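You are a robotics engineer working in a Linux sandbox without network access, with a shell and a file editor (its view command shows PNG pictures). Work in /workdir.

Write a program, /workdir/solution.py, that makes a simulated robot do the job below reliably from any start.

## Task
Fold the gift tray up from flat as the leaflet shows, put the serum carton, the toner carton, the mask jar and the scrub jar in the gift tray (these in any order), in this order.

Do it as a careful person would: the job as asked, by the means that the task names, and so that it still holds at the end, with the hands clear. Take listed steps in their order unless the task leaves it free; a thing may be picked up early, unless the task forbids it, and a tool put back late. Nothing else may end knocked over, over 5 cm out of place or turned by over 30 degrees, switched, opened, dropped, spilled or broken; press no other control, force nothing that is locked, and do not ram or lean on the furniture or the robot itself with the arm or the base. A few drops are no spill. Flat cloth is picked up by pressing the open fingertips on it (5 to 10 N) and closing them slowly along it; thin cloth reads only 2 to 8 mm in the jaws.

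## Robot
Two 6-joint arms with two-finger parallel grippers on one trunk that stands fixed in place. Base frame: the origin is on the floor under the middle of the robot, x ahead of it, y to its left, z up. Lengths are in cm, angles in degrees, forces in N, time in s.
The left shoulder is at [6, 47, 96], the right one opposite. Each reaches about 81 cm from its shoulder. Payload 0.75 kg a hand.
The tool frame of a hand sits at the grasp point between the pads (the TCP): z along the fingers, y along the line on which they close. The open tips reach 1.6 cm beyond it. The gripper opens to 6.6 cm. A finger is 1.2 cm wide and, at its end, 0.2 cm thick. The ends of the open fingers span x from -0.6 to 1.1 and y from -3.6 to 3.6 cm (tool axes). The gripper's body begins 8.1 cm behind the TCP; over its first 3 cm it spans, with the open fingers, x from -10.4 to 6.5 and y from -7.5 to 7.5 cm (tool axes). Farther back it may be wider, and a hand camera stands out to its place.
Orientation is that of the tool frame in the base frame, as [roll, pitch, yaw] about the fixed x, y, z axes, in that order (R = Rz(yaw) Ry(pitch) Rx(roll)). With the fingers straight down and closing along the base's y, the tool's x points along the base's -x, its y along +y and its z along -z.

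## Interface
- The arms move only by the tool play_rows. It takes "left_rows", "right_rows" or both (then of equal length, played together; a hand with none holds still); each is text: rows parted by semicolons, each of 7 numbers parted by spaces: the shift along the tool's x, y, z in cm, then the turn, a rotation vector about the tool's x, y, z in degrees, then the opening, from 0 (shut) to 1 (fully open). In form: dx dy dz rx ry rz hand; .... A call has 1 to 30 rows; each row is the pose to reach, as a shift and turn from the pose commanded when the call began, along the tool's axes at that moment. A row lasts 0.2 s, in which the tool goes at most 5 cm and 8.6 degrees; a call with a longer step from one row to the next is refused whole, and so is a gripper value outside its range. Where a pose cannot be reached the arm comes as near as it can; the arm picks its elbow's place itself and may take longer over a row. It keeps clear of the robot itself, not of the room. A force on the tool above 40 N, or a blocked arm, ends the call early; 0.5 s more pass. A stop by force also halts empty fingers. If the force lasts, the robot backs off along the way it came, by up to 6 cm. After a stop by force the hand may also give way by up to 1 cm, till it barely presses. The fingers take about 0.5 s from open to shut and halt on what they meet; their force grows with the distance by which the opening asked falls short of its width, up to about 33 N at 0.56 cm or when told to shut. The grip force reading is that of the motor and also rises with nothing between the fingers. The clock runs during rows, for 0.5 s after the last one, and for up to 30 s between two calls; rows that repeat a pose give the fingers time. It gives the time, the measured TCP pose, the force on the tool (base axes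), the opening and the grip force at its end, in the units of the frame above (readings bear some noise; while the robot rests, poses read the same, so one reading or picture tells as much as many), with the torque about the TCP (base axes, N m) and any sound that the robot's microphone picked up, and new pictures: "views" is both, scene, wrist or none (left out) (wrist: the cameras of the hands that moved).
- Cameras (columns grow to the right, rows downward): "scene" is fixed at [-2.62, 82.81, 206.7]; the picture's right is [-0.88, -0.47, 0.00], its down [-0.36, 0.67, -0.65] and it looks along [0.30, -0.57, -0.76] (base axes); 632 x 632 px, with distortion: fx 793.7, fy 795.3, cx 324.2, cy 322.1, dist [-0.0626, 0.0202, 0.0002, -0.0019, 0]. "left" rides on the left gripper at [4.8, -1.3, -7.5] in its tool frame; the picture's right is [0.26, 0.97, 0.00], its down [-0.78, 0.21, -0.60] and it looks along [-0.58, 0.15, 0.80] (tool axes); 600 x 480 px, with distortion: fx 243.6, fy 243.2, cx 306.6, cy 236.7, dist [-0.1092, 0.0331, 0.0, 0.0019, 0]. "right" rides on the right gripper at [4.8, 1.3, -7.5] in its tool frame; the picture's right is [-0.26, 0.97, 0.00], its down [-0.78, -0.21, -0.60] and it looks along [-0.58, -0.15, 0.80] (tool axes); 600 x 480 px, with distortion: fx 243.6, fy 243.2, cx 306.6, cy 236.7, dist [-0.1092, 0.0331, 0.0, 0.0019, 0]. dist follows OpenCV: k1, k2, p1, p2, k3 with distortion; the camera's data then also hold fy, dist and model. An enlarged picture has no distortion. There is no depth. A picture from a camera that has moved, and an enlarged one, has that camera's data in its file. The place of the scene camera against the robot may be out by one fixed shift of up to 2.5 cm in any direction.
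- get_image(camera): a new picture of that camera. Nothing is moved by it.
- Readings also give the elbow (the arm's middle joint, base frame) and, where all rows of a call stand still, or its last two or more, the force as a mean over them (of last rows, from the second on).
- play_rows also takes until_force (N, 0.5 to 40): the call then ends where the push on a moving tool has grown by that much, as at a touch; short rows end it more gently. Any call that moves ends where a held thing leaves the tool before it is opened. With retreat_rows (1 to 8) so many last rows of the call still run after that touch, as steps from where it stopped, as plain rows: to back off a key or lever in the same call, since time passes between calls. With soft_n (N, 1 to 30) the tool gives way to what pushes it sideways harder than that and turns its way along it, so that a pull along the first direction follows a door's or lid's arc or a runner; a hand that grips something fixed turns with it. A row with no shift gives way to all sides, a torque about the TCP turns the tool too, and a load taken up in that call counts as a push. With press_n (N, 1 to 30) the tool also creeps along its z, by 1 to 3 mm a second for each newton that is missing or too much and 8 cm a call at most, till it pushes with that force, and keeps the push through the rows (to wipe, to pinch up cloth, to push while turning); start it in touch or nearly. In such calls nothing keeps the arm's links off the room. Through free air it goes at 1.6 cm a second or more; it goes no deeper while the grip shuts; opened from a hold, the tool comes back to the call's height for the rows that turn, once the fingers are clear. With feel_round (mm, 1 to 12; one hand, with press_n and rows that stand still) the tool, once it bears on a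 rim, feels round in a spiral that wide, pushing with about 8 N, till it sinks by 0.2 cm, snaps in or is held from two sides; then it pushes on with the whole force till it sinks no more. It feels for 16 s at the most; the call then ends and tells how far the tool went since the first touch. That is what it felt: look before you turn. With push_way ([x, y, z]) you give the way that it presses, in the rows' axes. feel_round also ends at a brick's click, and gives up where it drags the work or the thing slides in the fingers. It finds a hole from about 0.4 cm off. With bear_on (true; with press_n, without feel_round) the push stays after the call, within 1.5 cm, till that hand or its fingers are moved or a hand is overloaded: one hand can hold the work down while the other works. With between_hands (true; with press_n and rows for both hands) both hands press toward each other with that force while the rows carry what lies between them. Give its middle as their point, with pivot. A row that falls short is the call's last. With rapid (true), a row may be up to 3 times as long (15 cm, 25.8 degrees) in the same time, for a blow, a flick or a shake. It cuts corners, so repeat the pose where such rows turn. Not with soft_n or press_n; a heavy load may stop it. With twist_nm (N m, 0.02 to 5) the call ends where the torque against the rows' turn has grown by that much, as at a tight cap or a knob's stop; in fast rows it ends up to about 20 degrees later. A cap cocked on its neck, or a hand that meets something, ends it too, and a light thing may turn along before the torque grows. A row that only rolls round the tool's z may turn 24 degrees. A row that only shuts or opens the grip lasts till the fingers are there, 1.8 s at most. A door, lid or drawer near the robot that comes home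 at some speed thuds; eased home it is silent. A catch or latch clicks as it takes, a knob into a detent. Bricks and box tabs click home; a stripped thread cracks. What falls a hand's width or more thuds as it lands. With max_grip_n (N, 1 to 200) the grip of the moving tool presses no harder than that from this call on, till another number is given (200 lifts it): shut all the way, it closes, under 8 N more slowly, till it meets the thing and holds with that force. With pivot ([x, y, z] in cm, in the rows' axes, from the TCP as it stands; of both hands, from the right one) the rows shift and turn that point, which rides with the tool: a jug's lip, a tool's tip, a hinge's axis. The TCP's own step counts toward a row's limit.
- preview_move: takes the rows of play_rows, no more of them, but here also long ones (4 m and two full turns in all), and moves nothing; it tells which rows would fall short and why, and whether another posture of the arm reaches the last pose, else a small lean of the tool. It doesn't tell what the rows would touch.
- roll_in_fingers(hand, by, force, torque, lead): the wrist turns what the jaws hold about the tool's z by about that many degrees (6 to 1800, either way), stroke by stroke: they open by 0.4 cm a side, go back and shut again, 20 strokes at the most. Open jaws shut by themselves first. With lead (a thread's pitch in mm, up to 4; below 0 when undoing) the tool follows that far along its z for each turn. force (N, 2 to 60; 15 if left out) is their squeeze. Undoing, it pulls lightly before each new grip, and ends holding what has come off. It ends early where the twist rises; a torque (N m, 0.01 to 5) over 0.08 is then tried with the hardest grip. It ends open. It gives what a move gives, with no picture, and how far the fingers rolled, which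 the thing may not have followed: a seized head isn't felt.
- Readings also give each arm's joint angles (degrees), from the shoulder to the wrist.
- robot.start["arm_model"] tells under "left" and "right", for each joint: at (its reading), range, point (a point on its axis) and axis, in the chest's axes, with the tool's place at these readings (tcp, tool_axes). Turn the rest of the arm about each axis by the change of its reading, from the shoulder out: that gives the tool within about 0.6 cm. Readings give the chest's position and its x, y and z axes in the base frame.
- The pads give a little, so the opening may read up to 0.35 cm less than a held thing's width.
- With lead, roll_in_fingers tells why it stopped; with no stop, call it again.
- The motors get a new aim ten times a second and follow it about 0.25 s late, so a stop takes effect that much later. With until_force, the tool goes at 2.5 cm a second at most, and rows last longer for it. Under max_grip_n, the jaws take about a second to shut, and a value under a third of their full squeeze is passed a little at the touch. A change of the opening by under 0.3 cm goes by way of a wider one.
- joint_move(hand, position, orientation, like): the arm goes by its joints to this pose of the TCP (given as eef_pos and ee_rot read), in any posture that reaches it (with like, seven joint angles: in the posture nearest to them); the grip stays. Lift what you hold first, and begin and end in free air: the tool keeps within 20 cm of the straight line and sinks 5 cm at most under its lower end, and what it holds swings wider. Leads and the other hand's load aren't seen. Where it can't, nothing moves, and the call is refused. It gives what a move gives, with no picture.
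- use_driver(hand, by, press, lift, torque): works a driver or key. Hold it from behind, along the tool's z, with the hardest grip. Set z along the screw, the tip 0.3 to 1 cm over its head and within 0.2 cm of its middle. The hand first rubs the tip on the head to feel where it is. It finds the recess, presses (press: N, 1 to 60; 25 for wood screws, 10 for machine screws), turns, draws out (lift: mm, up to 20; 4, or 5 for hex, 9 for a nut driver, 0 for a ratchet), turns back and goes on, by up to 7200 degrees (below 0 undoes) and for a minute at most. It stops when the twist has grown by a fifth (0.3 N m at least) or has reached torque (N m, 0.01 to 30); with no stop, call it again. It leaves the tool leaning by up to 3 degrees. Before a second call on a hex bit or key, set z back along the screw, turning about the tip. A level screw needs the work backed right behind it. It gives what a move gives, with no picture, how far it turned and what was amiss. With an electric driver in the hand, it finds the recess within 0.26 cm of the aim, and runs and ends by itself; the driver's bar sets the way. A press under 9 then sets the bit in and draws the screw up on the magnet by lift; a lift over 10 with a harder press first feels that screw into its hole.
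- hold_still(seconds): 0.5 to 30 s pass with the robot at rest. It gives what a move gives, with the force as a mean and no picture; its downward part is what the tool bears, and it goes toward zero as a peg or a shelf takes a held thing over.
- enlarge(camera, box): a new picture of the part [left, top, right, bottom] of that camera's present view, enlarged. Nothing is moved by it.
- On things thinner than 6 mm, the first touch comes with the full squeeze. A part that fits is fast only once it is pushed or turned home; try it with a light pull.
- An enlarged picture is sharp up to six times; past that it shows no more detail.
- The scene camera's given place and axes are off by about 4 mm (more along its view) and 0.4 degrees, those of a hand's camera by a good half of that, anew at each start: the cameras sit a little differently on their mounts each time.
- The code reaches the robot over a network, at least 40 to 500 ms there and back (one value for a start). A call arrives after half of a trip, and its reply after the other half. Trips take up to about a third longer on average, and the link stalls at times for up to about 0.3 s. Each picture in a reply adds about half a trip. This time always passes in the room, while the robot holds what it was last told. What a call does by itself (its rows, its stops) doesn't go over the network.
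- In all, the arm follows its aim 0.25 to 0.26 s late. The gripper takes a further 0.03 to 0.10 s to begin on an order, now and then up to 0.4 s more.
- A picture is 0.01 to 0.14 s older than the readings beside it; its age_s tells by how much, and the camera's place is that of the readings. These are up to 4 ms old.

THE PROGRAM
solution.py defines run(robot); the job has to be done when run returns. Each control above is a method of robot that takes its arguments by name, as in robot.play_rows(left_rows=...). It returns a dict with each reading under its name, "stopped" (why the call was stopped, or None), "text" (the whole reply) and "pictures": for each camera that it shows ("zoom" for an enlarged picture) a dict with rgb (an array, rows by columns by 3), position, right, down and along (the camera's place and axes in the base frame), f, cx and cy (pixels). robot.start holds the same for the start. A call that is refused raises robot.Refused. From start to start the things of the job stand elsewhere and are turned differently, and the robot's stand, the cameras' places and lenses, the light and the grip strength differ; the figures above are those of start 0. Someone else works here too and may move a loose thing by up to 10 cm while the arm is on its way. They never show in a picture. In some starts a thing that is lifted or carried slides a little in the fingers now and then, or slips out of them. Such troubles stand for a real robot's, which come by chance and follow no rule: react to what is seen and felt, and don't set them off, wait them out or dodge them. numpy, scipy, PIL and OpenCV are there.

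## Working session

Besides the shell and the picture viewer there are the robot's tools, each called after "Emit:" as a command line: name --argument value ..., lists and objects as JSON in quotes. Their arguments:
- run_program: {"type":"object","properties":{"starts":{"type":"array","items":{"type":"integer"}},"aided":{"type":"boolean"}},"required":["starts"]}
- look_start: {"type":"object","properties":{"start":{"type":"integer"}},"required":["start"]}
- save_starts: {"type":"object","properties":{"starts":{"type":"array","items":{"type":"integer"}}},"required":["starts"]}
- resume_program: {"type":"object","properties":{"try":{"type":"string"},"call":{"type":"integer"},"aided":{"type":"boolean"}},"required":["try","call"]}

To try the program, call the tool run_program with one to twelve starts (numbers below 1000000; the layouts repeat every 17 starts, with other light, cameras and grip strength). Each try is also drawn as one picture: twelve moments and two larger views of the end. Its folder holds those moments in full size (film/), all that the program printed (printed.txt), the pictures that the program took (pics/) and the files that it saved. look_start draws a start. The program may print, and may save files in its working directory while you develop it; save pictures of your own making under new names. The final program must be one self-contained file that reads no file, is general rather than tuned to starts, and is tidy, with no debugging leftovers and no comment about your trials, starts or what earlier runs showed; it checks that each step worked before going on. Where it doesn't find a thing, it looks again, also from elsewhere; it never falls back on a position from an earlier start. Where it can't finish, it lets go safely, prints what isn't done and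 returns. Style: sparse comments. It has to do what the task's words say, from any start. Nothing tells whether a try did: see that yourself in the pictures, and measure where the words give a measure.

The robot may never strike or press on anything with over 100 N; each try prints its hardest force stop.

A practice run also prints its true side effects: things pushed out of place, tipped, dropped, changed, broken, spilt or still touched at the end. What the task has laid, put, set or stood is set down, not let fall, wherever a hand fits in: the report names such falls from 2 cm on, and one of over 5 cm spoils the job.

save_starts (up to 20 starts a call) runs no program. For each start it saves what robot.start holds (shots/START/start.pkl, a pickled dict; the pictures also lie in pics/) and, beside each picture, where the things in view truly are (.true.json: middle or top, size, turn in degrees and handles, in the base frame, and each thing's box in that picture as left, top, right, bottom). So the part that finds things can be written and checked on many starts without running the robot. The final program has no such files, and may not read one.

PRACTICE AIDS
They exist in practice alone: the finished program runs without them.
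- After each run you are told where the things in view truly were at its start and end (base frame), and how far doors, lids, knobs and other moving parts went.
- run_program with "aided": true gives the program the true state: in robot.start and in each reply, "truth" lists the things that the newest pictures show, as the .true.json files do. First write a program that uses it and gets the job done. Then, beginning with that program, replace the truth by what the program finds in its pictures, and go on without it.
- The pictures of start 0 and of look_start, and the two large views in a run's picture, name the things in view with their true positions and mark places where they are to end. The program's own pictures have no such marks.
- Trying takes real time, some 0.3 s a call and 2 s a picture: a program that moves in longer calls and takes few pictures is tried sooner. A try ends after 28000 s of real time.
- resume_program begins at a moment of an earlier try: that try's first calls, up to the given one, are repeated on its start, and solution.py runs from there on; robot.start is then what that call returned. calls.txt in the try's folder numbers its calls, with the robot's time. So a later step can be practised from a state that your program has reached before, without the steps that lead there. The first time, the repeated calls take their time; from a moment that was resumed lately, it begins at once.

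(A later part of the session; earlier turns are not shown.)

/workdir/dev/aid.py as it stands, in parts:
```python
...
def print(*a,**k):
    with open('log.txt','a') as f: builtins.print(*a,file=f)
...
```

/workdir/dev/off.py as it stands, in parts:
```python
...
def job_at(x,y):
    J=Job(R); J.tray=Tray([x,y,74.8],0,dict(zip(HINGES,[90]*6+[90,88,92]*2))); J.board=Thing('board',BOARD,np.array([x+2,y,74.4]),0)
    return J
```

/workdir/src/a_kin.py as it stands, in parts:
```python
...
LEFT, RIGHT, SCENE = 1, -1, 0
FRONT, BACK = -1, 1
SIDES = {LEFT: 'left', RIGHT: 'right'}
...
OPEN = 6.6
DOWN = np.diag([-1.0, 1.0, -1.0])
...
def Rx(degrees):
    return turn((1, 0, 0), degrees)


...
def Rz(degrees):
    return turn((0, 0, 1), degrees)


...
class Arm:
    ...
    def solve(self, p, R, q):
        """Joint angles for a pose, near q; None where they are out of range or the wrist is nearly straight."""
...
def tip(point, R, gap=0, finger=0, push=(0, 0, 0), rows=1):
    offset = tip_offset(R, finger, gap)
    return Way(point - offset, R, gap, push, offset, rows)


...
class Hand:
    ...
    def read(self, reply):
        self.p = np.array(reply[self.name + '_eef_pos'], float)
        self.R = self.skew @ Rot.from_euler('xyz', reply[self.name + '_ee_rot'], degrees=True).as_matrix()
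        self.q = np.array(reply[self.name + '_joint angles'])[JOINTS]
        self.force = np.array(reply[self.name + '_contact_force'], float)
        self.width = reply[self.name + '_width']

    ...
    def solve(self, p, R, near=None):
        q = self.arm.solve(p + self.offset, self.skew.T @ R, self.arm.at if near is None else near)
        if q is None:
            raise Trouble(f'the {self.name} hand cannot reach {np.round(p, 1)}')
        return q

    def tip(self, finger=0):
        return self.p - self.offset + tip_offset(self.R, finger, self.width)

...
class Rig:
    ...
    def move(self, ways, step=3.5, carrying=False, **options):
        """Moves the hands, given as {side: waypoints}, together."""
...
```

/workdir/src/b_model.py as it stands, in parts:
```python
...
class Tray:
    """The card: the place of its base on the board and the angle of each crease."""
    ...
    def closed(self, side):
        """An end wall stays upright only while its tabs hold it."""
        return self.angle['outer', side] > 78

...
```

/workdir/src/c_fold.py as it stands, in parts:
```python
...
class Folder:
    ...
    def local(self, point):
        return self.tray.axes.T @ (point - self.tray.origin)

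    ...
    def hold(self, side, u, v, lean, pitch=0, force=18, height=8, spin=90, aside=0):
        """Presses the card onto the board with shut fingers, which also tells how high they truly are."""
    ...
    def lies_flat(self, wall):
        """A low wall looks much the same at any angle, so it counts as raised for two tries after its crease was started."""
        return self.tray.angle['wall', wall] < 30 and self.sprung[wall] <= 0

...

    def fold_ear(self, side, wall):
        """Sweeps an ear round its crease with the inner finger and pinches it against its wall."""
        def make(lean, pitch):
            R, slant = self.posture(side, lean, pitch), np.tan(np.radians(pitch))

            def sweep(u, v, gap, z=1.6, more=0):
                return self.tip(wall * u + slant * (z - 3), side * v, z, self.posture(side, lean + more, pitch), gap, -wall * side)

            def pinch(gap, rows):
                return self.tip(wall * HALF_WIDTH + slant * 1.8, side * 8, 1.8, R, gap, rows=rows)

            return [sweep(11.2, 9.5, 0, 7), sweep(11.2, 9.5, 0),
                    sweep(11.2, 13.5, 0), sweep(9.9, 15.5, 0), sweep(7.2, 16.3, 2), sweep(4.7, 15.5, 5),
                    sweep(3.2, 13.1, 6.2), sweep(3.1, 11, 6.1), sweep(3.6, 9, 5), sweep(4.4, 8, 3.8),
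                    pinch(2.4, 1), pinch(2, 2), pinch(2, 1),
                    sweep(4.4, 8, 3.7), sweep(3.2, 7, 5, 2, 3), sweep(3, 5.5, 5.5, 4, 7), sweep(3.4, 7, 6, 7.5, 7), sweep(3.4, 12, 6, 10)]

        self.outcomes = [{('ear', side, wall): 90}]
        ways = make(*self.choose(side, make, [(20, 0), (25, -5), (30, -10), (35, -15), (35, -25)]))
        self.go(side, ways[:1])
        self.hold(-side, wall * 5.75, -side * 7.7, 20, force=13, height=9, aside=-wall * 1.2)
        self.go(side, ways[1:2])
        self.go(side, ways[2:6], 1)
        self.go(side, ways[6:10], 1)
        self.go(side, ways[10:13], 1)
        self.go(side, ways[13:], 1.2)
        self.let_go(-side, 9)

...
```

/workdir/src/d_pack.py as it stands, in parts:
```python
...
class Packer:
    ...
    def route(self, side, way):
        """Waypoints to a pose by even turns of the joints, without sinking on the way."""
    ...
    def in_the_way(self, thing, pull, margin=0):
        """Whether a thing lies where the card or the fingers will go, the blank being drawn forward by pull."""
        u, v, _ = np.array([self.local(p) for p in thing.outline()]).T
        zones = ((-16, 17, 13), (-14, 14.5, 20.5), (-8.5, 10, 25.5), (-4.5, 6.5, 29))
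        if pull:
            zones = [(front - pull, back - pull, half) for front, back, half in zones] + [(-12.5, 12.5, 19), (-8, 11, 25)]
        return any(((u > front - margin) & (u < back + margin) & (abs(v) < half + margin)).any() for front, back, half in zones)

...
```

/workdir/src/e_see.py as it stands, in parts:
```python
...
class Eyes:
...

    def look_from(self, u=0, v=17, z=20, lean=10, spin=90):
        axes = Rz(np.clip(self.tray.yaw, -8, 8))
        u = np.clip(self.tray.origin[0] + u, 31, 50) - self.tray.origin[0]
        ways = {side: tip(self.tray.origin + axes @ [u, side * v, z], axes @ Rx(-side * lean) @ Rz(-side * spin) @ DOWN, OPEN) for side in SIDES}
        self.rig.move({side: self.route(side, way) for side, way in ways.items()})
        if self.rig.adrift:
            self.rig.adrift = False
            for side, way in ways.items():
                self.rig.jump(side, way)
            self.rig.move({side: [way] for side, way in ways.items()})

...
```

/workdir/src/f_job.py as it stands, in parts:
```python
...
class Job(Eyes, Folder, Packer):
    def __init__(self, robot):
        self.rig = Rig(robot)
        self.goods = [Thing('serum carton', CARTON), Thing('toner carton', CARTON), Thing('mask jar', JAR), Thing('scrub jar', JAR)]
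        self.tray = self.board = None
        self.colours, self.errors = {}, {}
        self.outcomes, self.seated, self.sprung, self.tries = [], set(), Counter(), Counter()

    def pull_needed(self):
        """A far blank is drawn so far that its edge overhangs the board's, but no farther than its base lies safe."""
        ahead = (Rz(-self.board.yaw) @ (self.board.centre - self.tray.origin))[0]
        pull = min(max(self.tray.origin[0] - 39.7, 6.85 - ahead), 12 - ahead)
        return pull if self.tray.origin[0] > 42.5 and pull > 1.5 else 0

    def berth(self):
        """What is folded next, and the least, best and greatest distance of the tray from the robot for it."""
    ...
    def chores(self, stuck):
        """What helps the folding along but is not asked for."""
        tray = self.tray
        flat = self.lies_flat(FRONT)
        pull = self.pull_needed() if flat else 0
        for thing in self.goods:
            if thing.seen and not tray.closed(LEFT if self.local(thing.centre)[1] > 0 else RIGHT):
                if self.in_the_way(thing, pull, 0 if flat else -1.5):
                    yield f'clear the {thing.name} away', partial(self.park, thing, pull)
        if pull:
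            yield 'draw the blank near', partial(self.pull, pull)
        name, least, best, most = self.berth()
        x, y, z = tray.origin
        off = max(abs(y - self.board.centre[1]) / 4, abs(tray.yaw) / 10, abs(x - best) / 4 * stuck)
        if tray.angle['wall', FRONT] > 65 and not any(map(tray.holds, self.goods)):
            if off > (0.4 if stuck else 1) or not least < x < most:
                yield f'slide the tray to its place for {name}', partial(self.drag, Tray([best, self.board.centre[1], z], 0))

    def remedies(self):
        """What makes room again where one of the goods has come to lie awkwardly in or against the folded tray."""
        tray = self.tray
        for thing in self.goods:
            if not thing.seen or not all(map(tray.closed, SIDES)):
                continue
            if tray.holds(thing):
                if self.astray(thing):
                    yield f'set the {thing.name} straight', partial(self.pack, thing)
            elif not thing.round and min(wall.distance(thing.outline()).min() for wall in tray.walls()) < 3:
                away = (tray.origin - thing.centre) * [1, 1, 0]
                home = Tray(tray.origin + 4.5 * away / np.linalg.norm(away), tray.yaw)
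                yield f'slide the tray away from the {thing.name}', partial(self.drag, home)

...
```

```bash
cd /workdir; python3 - <<'E'
p='src/e_see.py'; s=open(p).read()
old=s[s.index("    def look_from("):s.index("        self.rig.move({side: self.route(side, way) for side, way in ways.items()})")]
new='''    def viewpoint(self, side, u=0, v=17, z=20, lean=10, spin=90):
        """A pose over the tray, brought within the arm's reach where the tray lies far off or crooked."""
        axes = Rz(np.clip(self.tray.yaw, -8, 8))
        x, y, z = self.tray.origin + axes @ [u, side * v, z]
        x = np.clip(x, 31, 50)
        return tip([x, side * max(side * y, 0.6 * (x - 32)), z], axes @ Rx(-side * lean) @ Rz(-side * spin) @ DOWN, OPEN)

    def look_from(self, *pose):
        ways = {side: self.viewpoint(side, *pose) for side in SIDES}
'''
open(p,'w').write(s.replace(old,new))
p='src/f_job.py'; s=open(p).read()
old=s[s.index("        tray = self.tray\n        flat ="):s.index("    def remedies")]
new='''        tray = self.tray
        name, least, best, most = self.berth()
        x, y, z = tray.origin
        off = max(abs(y - self.board.centre[1]) / 4, abs(tray.yaw) / 10, abs(x - best) / 4 * stuck)
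        slide = f'slide the tray to its place for {name}', partial(self.drag, Tray([best, self.board.centre[1], z], 0))
        movable = tray.angle['wall', FRONT] > 65 and not any(map(tray.holds, self.goods))
        if movable and off > 1:
            yield slide
        flat = self.lies_flat(FRONT)
        pull = self.pull_needed() if flat else 0
        for thing in self.goods:
            if thing.seen and not tray.closed(LEFT if self.local(thing.centre)[1] > 0 else RIGHT):
                if self.in_the_way(thing, pull, 0 if flat else -1.5):
                    yield f'clear the {thing.name} away', partial(self.park, thing, pull)
        if pull:
            yield 'draw the blank near', partial(self.pull, pull)
        if movable and (stuck and off > 0.4 or not least < x < most):
            yield slide

'''
open(p,'w').write(s.replace(old,new))
E
./mk3; cat > /tmp/t.py <<'E'
exec(open('/workdir/dev/off.py').read())
import itertools
poses=[(0,17,20,10,90),(3,22,23,5,90),(-3,14,22,15,90),(2, 36, 22, 0,90), (-6, 30, 21, 0, 0), (8, 30, 21, 0, 0), (0, 42, 24, 0, 30), (0, 14, 22, 5, 30)]
for x,y,yaw in itertools.product((32,36,42,48,53),(-15,-8,0,8,15),(-8,0,8)):
    J=job_at(x,y); J.tray=Tray(J.tray.origin,yaw)
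    for P in poses:
        for side in SIDES:
            w=J.viewpoint(side,*P)
            try: J.rig.hands[side].solve(w.p,w.R)
            except Trouble: print(x,y,yaw,P,side,w.p)
E
python3 /tmp/t.py; grep -E "^(STEP|LOOK|!!)" runs/094_start1007/log.txt | cut -c1-260
```

```text
48 -15 -8 (3, 22, 23, 5, 90) 1 [50.  10.7 99.5]
48 -15 0 (3, 22, 23, 5, 90) 1 [50.  10.7 99.5]
48 15 0 (3, 22, 23, 5, 90) -1 [ 50.  -10.7  99.5]
48 15 8 (3, 22, 23, 5, 90) -1 [ 50.  -10.7  99.5]
53 -15 -8 (3, 22, 23, 5, 90) 1 [50.  10.7 99.5]
53 -15 0 (3, 22, 23, 5, 90) 1 [50.  10.7 99.5]
53 15 0 (3, 22, 23, 5, 90) -1 [ 50.  -10.7  99.5]
53 15 8 (3, 22, 23, 5, 90) -1 [ 50.  -10.7  99.5]
LOOK v1 t=14 [38.4  6.3 75.1  1.8] w=0.006  |  T39.2,6.1,2
STEP clear the scrub jar away 1
LOOK v4 t=47 [38.4  6.3 75.1  1.9] w=0.006  |  T39.2,6.1,2
STEP raise the front wall 1
LOOK v6 t=116 [38.7  6.2 75.1  3.6] w=0.007 fw=43 bw=21 | bw=20 fw=41 T39.6,6.1,3
STEP raise the front wall 2
LOOK v7 t=145 [38.8  6.2 75.1  3.7] w=0.010 fw=87 bw=24 rfe=-12 lfe=-11 | bw=20 fw=85 lfe=-13 rfe=-13 T39.6,6.1,3
STEP raise the back wall 1
LOOK v8 t=178 [38.6  6.3 75.1  4.5] w=0.008 fw=87 bw=94 rfe=-12 rbe=-42 lfe=-12 lbe=-41 | bw=93 fw=85 lbe=-43 lfe=-13 rbe=-43 rfe=-13 T39.4,6.1,4
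STEP fold in the right front ear 1
LOOK v9 t=203 [38.5  6.4 75.1  6.3] w=0.008 fw=71 bw=94 rfe=92 rbe=-41 lfe=-10 lbe=-41 | bw=93 fw=68 lbe=-43 lfe=-10 rbe=-43 rfe=91 T39.4,6.3,6
STEP fold in the left front ear 1
LOOK v10 t=228 [38.5  6.4 75.1  6.3] w=0.008 fw=71 bw=94 rfe=85 rbe=-41 lfe=95 lbe=-41 | bw=93 fw=68 lbe=-43 lfe=92 rbe=-43 rfe=85 T39.4,6.3,6
STEP fold in the right back ear 1
LOOK v11 t=252 [37.9  6.9 75.1  1.8] w=0.010 fw=71 bw=94 rfe=88 lfe=92 lbe=-41 | bw=94 fw=68 lbe=-43 lfe=92 rbe=5 rfe=85 T38.7,6.8,1
STEP fold in the right back ear 2
!! stopped in row 7 (right hand): the arm was blocked (hand on something outside); the commanded pose is now the measured one
LOOK v12 t=281 [37.7  7.6 75.1 -2.9] w=0.008 fw=72 bw=91 rfe=88 rbe=4 lfe=92 lbe=-41 | bw=91 fw=69 lbe=-43 lfe=92 rbe=5 rfe=85 T38.5,7.5,-3
STEP slide the tray to its place for the ends 1
LOOK v13 t=304 [38.4  6.4 75.1 -1.5] w=0.008 fw=88 bw=91 rfe=88 rbe=5 lfe=95 lbe=-42 | bw=91 fw=86 lbe=-43 lfe=92 rbe=4 rfe=85 T39.2,6.3,-2
STEP fold in the right back ear 3
LOOK v14 t=327 [38.4  6.5 75.1 -2.4] w=0.008 fw=89 bw=88 rfe=88 rbe=82 lfe=95 lbe=-41 | bw=88 fw=85 lbe=-43 lfe=92 rbe=84 rfe=85 T39.2,6.4,-3
STEP fold in the left back ear 1
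LOOK v15 t=352 [38.2  6.4 75.1 -0.9] w=0.008 fw=89 bw=90 rfe=88 rbe=82 lfe=95 lbe=85 | bw=90 fw=85 lbe=86 lfe=92 rbe=84 rfe=85 T39.0,6.3,-1
STEP close the right end 1
LOOK v16 t=379 [38.   6.3 75.1 -2.1] w=0.008 fw=89 bw=92 rfe=88 rbe=82 lfe=95 lbe=85 | bw=92 fw=85 lbe=86 lfe=92 rbe=84 rfe=85 T38.8,6.2,-2
LOOK v17 t=400 [36.8  6.5 75.1  2.1] w=0.008 fw=89 bw=90 rfe=90 rbe=82 lfe=92 lbe=82 row=21 | bw=89 fw=86 lbe=86 lfe=92 rbe=83 rfe=87 row=21 T37.6,6.5,2
STEP close the right end 2
LOOK v18 t=441 [36.7  6.5 75.1  1.9] w=0.015 fw=87 bw=90 rfe=90 rbe=82 lfe=92 lbe=84 row=49 rwt=47 riw=4 | bw=88 fw=86 lbe=86 lfe=92 rbe=106 rfe=101 row=50 rwt=46 T37.3,6.4,0
LOOK v19 t=484 [36.6  6.6 75.1  0.7] w=0.010 fw=89 bw=89 rfe=90 rbe=82 lfe=95 lbe=85 row=89 rwt=88 riw=92 | bw=88 fw=86 lbe=86 lfe=91 rbe=90 rfe=90 riw=96 row=90 rwt=83 T37.4,6.4,0
STEP seat the right tabs 1
LOOK v20 t=492 [36.5  6.5 75.1  0.5] w=0.010 fw=89 bw=89 rfe=90 rbe=82 lfe=92 lbe=85 row=88 rwt=88 riw=92 | bw=88 fw=86 lbe=86 lfe=91 rbe=90 rfe=90 riw=86 row=89 rwt=94 T37.4,6.3,0
STEP close the left end 1
LOOK v21 t=513 [34.6  5.5 75.1 -5.2] w=0.009 fw=90 bw=88 rfe=90 rbe=82 lfe=90 lbe=85 row=87 rwt=88 riw=92 low=23 | bw=88 fw=87 lbe=85 lfe=87 low=22 rbe=90 rfe=90 riw=86 row=89 rwt=94 T35.4,5.3,-5
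STEP slide the tray to its place for the ends 2
LOOK v22 t=531 [38.3  6.4 75.1 -1.8] w=0.009 fw=90 bw=89 rfe=90 rbe=82 lfe=90 lbe=85 row=86 rwt=88 riw=92 low=22 | bw=88 fw=87 lbe=85 lfe=87 low=21 rbe=90 rfe=90 riw=86 row=89 rwt=94 T39.1,6.2,-2
STEP close the left end 2
LOOK v23 t=572 [38.2  6.4 75.1 -1.6] w=0.016 fw=89 bw=85 rfe=90 rbe=82 lfe=90 lbe=86 row=85 rwt=88 riw=92 low=49 lwt=48 liw=6 | bw=90 fw=87 lbe=90 lfe=91 low=89 lwt=52 rbe=90 rfe=90 riw=86 row=90 rwt=93 T38.8,6.5,0
LOOK v24 t=609 [38.1  6.6 75.1  0.2] w=0.013 fw=90 bw=92 rfe=90 rbe=82 lfe=90 lbe=86 row=87 rwt=88 riw=92 low=89 lwt=88 liw=92 | bw=90 fw=87 lbe=90 lfe=90 liw=96 low=90 lwt=83 rbe=90 rfe=90 riw=86 row=90 rwt=93 T38.9,6.5,0
STEP seat the left tabs 1
LOOK v25 t=618 [38.   6.9 75.1  0.4] w=0.012 fw=90 bw=92 rfe=90 rbe=82 lfe=90 lbe=86 row=88 rwt=88 riw=92 low=88 lwt=88 liw=92 | bw=90 fw=87 lbe=90 lfe=90 liw=88 low=89 lwt=91 rbe=90 rfe=90 riw=86 row=90 rwt=93 T38.8,6.8,0
STEP put the scrub jar in the tray 1
LOOK v27 t=648 [38.   7.  75.1  0.5] w=0.013 fw=90 bw=92 rfe=90 rbe=82 lfe=90 lbe=86 row=87 rwt=88 riw=92 low=89 lwt=88 liw=92 | bw=90 fw=87 lbe=90 lfe=90 liw=88 low=89 lwt=91 rbe=90 rfe=90 riw=86 row=90 rwt=93 T38.8,6.8,0
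STEP put the mask jar in the tray 1
LOOK v29 t=676 [38.1  6.9 75.1  0.3] w=0.014 fw=90 bw=92 rfe=90 rbe=82 lfe=90 lbe=86 row=89 rwt=88 riw=92 low=88 lwt=88 liw=92 | bw=90 fw=87 lbe=90 lfe=90 liw=88 low=89 lwt=91 rbe=90 rfe=90 riw=86 row=90 rwt=93 T38.8,6.8,0
STEP put the toner carton in the tray 1
LOOK v31 t=703 [38.   6.9 75.1  0.4] w=0.015 fw=90 bw=92 rfe=90 rbe=82 lfe=90 lbe=86 row=88 rwt=88 riw=92 low=88 lwt=88 liw=92 | bw=90 fw=87 lbe=90 lfe=90 liw=88 low=89 lwt=91 rbe=90 rfe=90 riw=86 row=90 rwt=93 T38.8,6.8,0
STEP put the serum carton in the tray 1
!! stopped in row 2 (left hand): the held thing left the tool; the commanded pose is now the measured one
LOOK v33 t=738 [38.1  6.9 75.1  0.3] w=0.016 fw=90 bw=92 rfe=90 rbe=82 lfe=90 lbe=86 row=88 rwt=88 riw=92 low=88 lwt=88 liw=92 | bw=90 fw=87 lbe=90 lfe=90 liw=88 low=89 lwt=91 rbe=90 rfe=90 riw=86 row=90 rwt=93 T38.8,6.8,0
STEP put the serum carton in the tray 2
LOOK v36 t=775 [38.1  6.9 75.1  0.5] w=0.018 fw=89 bw=92 rfe=90 rbe=82 lfe=90 lbe=86 row=88 rwt=88 riw=92 low=89 lwt=88 liw=92 | bw=90 fw=87 lbe=90 lfe=90 liw=88 low=89 lwt=91 rbe=90 rfe=90 riw=86 row=90 rwt=93 T38.8,6.8,0
!! The tray is folded and packed.
```

```bash
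cd /workdir; cat > /tmp/e.py <<'E'
import glob,re
for f in sorted(glob.glob('runs/0[89]*/log.txt')):
    L=open(f).read().split('\n'); prev=None; step=None; out=[]
    for l in L:
        if l.startswith('STEP'): step=l
        if l.startswith('LOOK') and '|' in l and 'T' in l.split('|')[1]:
            tr=dict(re.findall(r'(\w+)=(-?\d+)',l.split('|')[1]))
            x=float(re.search(r'\[\s*([\d.]+)',l)[1]); T=re.search(r'T([\d.]+),(-?[\d.]+),(-?\d+)',l)
            if step and ' ear ' in step and prev:
                w='fw' if 'front' in step else 'bw'; e=('r' if 'right' in step else 'l')+w[0]+'e'
                out.append(f"{e}:{prev[0].get(w)}>{tr.get(w)} e{tr.get(e)} b{prev[1]:+.1f}")
                step=None
            prev=tr,x-float(T[1])
    if out: print(f[5:-8],' | '.join(out))
E
python3 /tmp/e.py
```

```text
081_start130 rfe:93>83 e87 b-0.2 | rbe:92>83 e88 b-0.1 | lfe:83>76 e93 b-0.2 | lbe:83>82 e88 b-0.2
081_start131 rfe:92>83 e86 b+0.1 | rbe:92>83 e86 b+0.2 | lfe:83>81 e87 b+0.2 | lbe:83>80 e86 b+0.2
085_start133 rfe:93>83 e85 b+0.1 | rbe:91>82 e86 b+0.2 | lfe:83>83 e86 b+0.1 | lbe:82>74 e92 b+0.1
085_start134 rfe:88>71 e95 b-0.5 | rbe:89>84 e84 b-0.5 | lfe:72>73 e-7 b-0.4 | lfe:73>71 e92 b-0.5 | lbe:84>83 e86 b-0.5 | lbe:83>82 e91 b-0.5
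085_start149 rfe:86>74 e89 b-0.3 | rbe:93>84 e87 b-0.4 | lfe:74>73 e90 b-0.3 | lbe:84>83 e89 b-0.4
086_start137 rfe:92>76 e92 b-0.2 | rbe:92>83 e88 b-0.1 | lfe:78>76 e90 b-0.1 | lbe:83>83 e87 b-0.1
086_start138 rfe:90>85 e88 b-0.4 | rbe:93>88 e86 b-0.5 | lfe:85>72 e-21 b-0.4 | lfe:73>77 e-25 b-0.4 | lfe:77>77 e-14 b-0.4 | lfe:77>84 e92 b-0.4 | lfe:84>82 e95 b-0.4 | lfe:82>82 e98 b-0.5
086_start151 rfe:92>82 e89 b+0.1 | rbe:92>82 e88 b+0.2 | lfe:82>79 e86 b+0.1 | lbe:82>82 e88 b+0.1
086_start152 rfe:85>72 e91 b-0.4 | rbe:92>86 e88 b-0.4 | lfe:72>69 e91 b-0.4 | lbe:86>85 e86 b-0.4
087_start139 rfe:89>82 e89 b+0.0 | lfe:82>74 e95 b-0.1 | rbe:91>83 e87 b-0.2 | lbe:83>82 e84 b-0.1
087_start153 rfe:89>82 e87 b-0.3 | lfe:82>74 e94 b-0.3 | rbe:92>83 e86 b-0.2 | lbe:83>82 e90 b-0.3
087_start155 rfe:88>81 e94 b-0.3 | lfe:81>73 e93 b-0.3 | rbe:92>86 e86 b-0.3 | lbe:86>84 e85 b-0.3
087_start168 rfe:88>82 e90 b-0.2 | lfe:82>77 e92 b-0.2 | rbe:91>84 e85 b-0.2 | lbe:84>83 e86 b-0.2
088_start140 rfe:92>82 e88 b-0.2 | lfe:82>74 e95 b-0.2 | rbe:92>86 e85 b-0.2 | lbe:86>82 e67 b-0.2 | lbe:82>81 e88 b-0.2
088_start141 rfe:92>83 e88 b+0.0 | lfe:83>81 e88 b+0.0 | rbe:92>83 e87 b+0.0 | lbe:83>81 e88 b+0.0
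088_start142 rfe:88>82 e88 b-0.1 | lfe:82>78 e4 b+0.0 | lfe:88>74 e90 b-0.1 | rbe:92>84 e86 b-0.1 | lbe:84>83 e86 b+0.0
088_start143 rfe:91>82 e90 b-0.2 | lfe:82>80 e88 b-0.1 | rbe:92>83 e88 b-0.1 | lbe:83>81 e87 b-0.1
088_start144 rfe:92>84 e85 b+0.5 | lfe:84>84 e86 b+0.5 | rbe:91>82 e84 b+0.5 | lbe:82>77 e87 b+0.4
089_start145 rfe:91>82 e87 b+0.1 | lfe:82>81 e87 b+0.1 | rbe:92>85 e89 b+0.2 | lbe:85>83 e87 b+0.1
089_start146 rfe:92>83 e86 b+0.1 | lfe:83>83 e88 b+0.1 | rbe:92>83 e86 b+0.1 | lbe:83>82 e86 b+0.1
089_start147 rfe:91>82 e86 b-0.5 | lfe:82>80 e89 b-0.5 | rbe:92>84 e86 b-0.5 | lbe:84>83 e86 b-0.4 | lbe:83>85 e90 b-0.5
089_start148 rfe:92>83 e89 b+0.0 | lfe:83>81 e87 b-0.1 | rbe:92>83 e88 b+0.0 | lbe:83>82 e88 b+0.0 | lbe:82>81 e93 b+0.0 | lbe:81>81 e97 b-0.1 | lbe:81>81 e99 b+0.0 | lbe:91>81 e99 b+0.0
094_start1007 rfe:85>68 e91 b-0.8 | lfe:68>68 e92 b-0.9 | rbe:93>94 e5 b-0.9 | rbe:94>91 e5 b-0.8 | rbe:91>88 e84 b-0.8 | lbe:88>90 e86 b-0.8
```

```bash
cd /workdir; python3 - <<'E'
p='src/c_fold.py'; s=open(p).read()
old="""        self.hold(-side, wall * 5.75, -side * 7.7, 20, force=13, height=9, aside=-wall * 1.2)
"""
new="""        self.prop_wall(-side, wall)
"""
assert old in s
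s=s.replace(old,new)
old="""    def fold_ear(self, side, wall):
"""
new='''    def prop_wall(self, side, wall):
        """Holds the base down so near a long wall that this leans out a little, or its ear would catch on the flap."""
        angle = self.tray.angle['wall', wall]
        u = 5.8 + 0.2 * wall + (0.55 * min(2, self.propped[wall]) if angle > 88 else -0.4 * (angle < 78))
        self.propped[wall] = self.propped[wall] + 1 if angle > 88 else 0
        self.hold(side, wall * u, side * 7.7, 20, force=13, height=9, aside=wall * (4.55 - u))

'''+old
s=s.replace(old,new)
open(p,'w').write(s)
p='src/f_job.py'; s=open(p).read()
old="""        self.outcomes, self.seated, self.sprung, self.tries = [], set(), Counter(), Counter()
"""
new="""        self.outcomes, self.seated = [], set()
        self.sprung, self.propped, self.tries = Counter(), Counter(), Counter()
"""
assert old in s
open(p,'w').write(s.replace(old,new))
p='src/e_see.py'; s=open(p).read()
open(p,'w').write(s.replace("0.6 * (x - 32)","0.7 * (x - 32)"))
E
./mk3; python3 /tmp/t.py; grep -h -A40 "STEP fold in the left front" runs/089_start14*/log.txt | grep LOOK | cut -c1-200 | head -20; ./mk3 dev/dbg.py
```

```text
LOOK v10 t=262 [ 41.2 -11.5  74.7  -1.7] w=0.007 fw=83 bw=94 rfe=90 rbe=-41 lfe=90 lbe=-42 | bw=92 fw=81 lbe=-42 lfe=87 rbe=-42 rfe=87 T41.0,-11.5,-2
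LOOK v11 t=288 [ 41.2 -11.6  74.7  -1.8] w=0.007 fw=83 bw=87 rfe=90 rbe=92 lfe=88 lbe=-42 | bw=85 fw=81 lbe=-42 lfe=87 rbe=89 rfe=87 T41.1,-11.5,-2
LOOK v12 t=315 [ 41.4 -11.6  74.7  -0.6] w=0.007 fw=83 bw=85 rfe=90 rbe=90 lfe=88 lbe=88 | bw=83 fw=81 lbe=87 lfe=87 rbe=89 rfe=87 T41.2,-11.5,-1
LOOK v14 t=267 [40.1  3.2 74.8  3.4] w=0.007 fw=85 bw=93 rfe=88 rbe=-40 lfe=90 lbe=-39 | bw=92 fw=83 lbe=-40 lfe=88 rbe=-40 rfe=86 T40.0,3.2,3
LOOK v15 t=291 [40.2  3.1 74.8  3.2] w=0.007 fw=85 bw=85 rfe=88 rbe=88 lfe=88 lbe=-39 | bw=83 fw=83 lbe=-39 lfe=88 rbe=86 rfe=86 T40.1,3.2,3
LOOK v16 t=316 [40.4  3.2 74.8  4.7] w=0.007 fw=85 bw=83 rfe=88 rbe=88 lfe=88 lbe=88 | bw=82 fw=83 lbe=86 lfe=88 rbe=86 rfe=86 T40.3,3.2,4
LOOK v14 t=294 [40.3 -6.2 74.8 -2.3] w=0.012 fw=83 bw=93 rfe=88 rbe=-41 lfe=88 lbe=-40 | bw=92 fw=80 lbe=-41 lfe=89 rbe=-42 rfe=84 T40.8,-6.0,-2
LOOK v15 t=320 [40.5 -6.3 74.8 -3.3] w=0.013 fw=83 bw=86 rfe=88 rbe=90 lfe=88 lbe=-39 | bw=84 fw=80 lbe=-41 lfe=88 rbe=86 rfe=84 T40.9,-6.1,-3
LOOK v16 t=345 [40.5 -6.3 74.8 -2.2] w=0.012 fw=83 bw=85 rfe=88 rbe=88 lfe=88 lbe=-45 | bw=83 fw=80 lbe=86 lfe=88 rbe=86 rfe=84 T41.0,-6.1,-2
LOOK v9 t=272 [39.5  8.  74.8  4.9] w=0.007 fw=84 bw=94 rfe=90 rbe=-41 lfe=88 lbe=-40 | bw=92 fw=81 lbe=-42 lfe=87 rbe=-42 rfe=89 T39.5,7.8,5
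LOOK v10 t=302 [39.7  8.  74.8  3.6] w=0.007 fw=83 bw=85 rfe=92 rbe=90 lfe=88 lbe=-38 | bw=83 fw=81 lbe=-39 lfe=87 rbe=88 rfe=89 T39.7,7.9,3
LOOK v11 t=332 [40.   8.1 74.8  4.5] w=0.008 fw=83 bw=84 rfe=92 rbe=90 lfe=85 lbe=45 | bw=82 fw=81 lbe=88 lfe=87 rbe=88 rfe=89 T40.0,7.9,4
```

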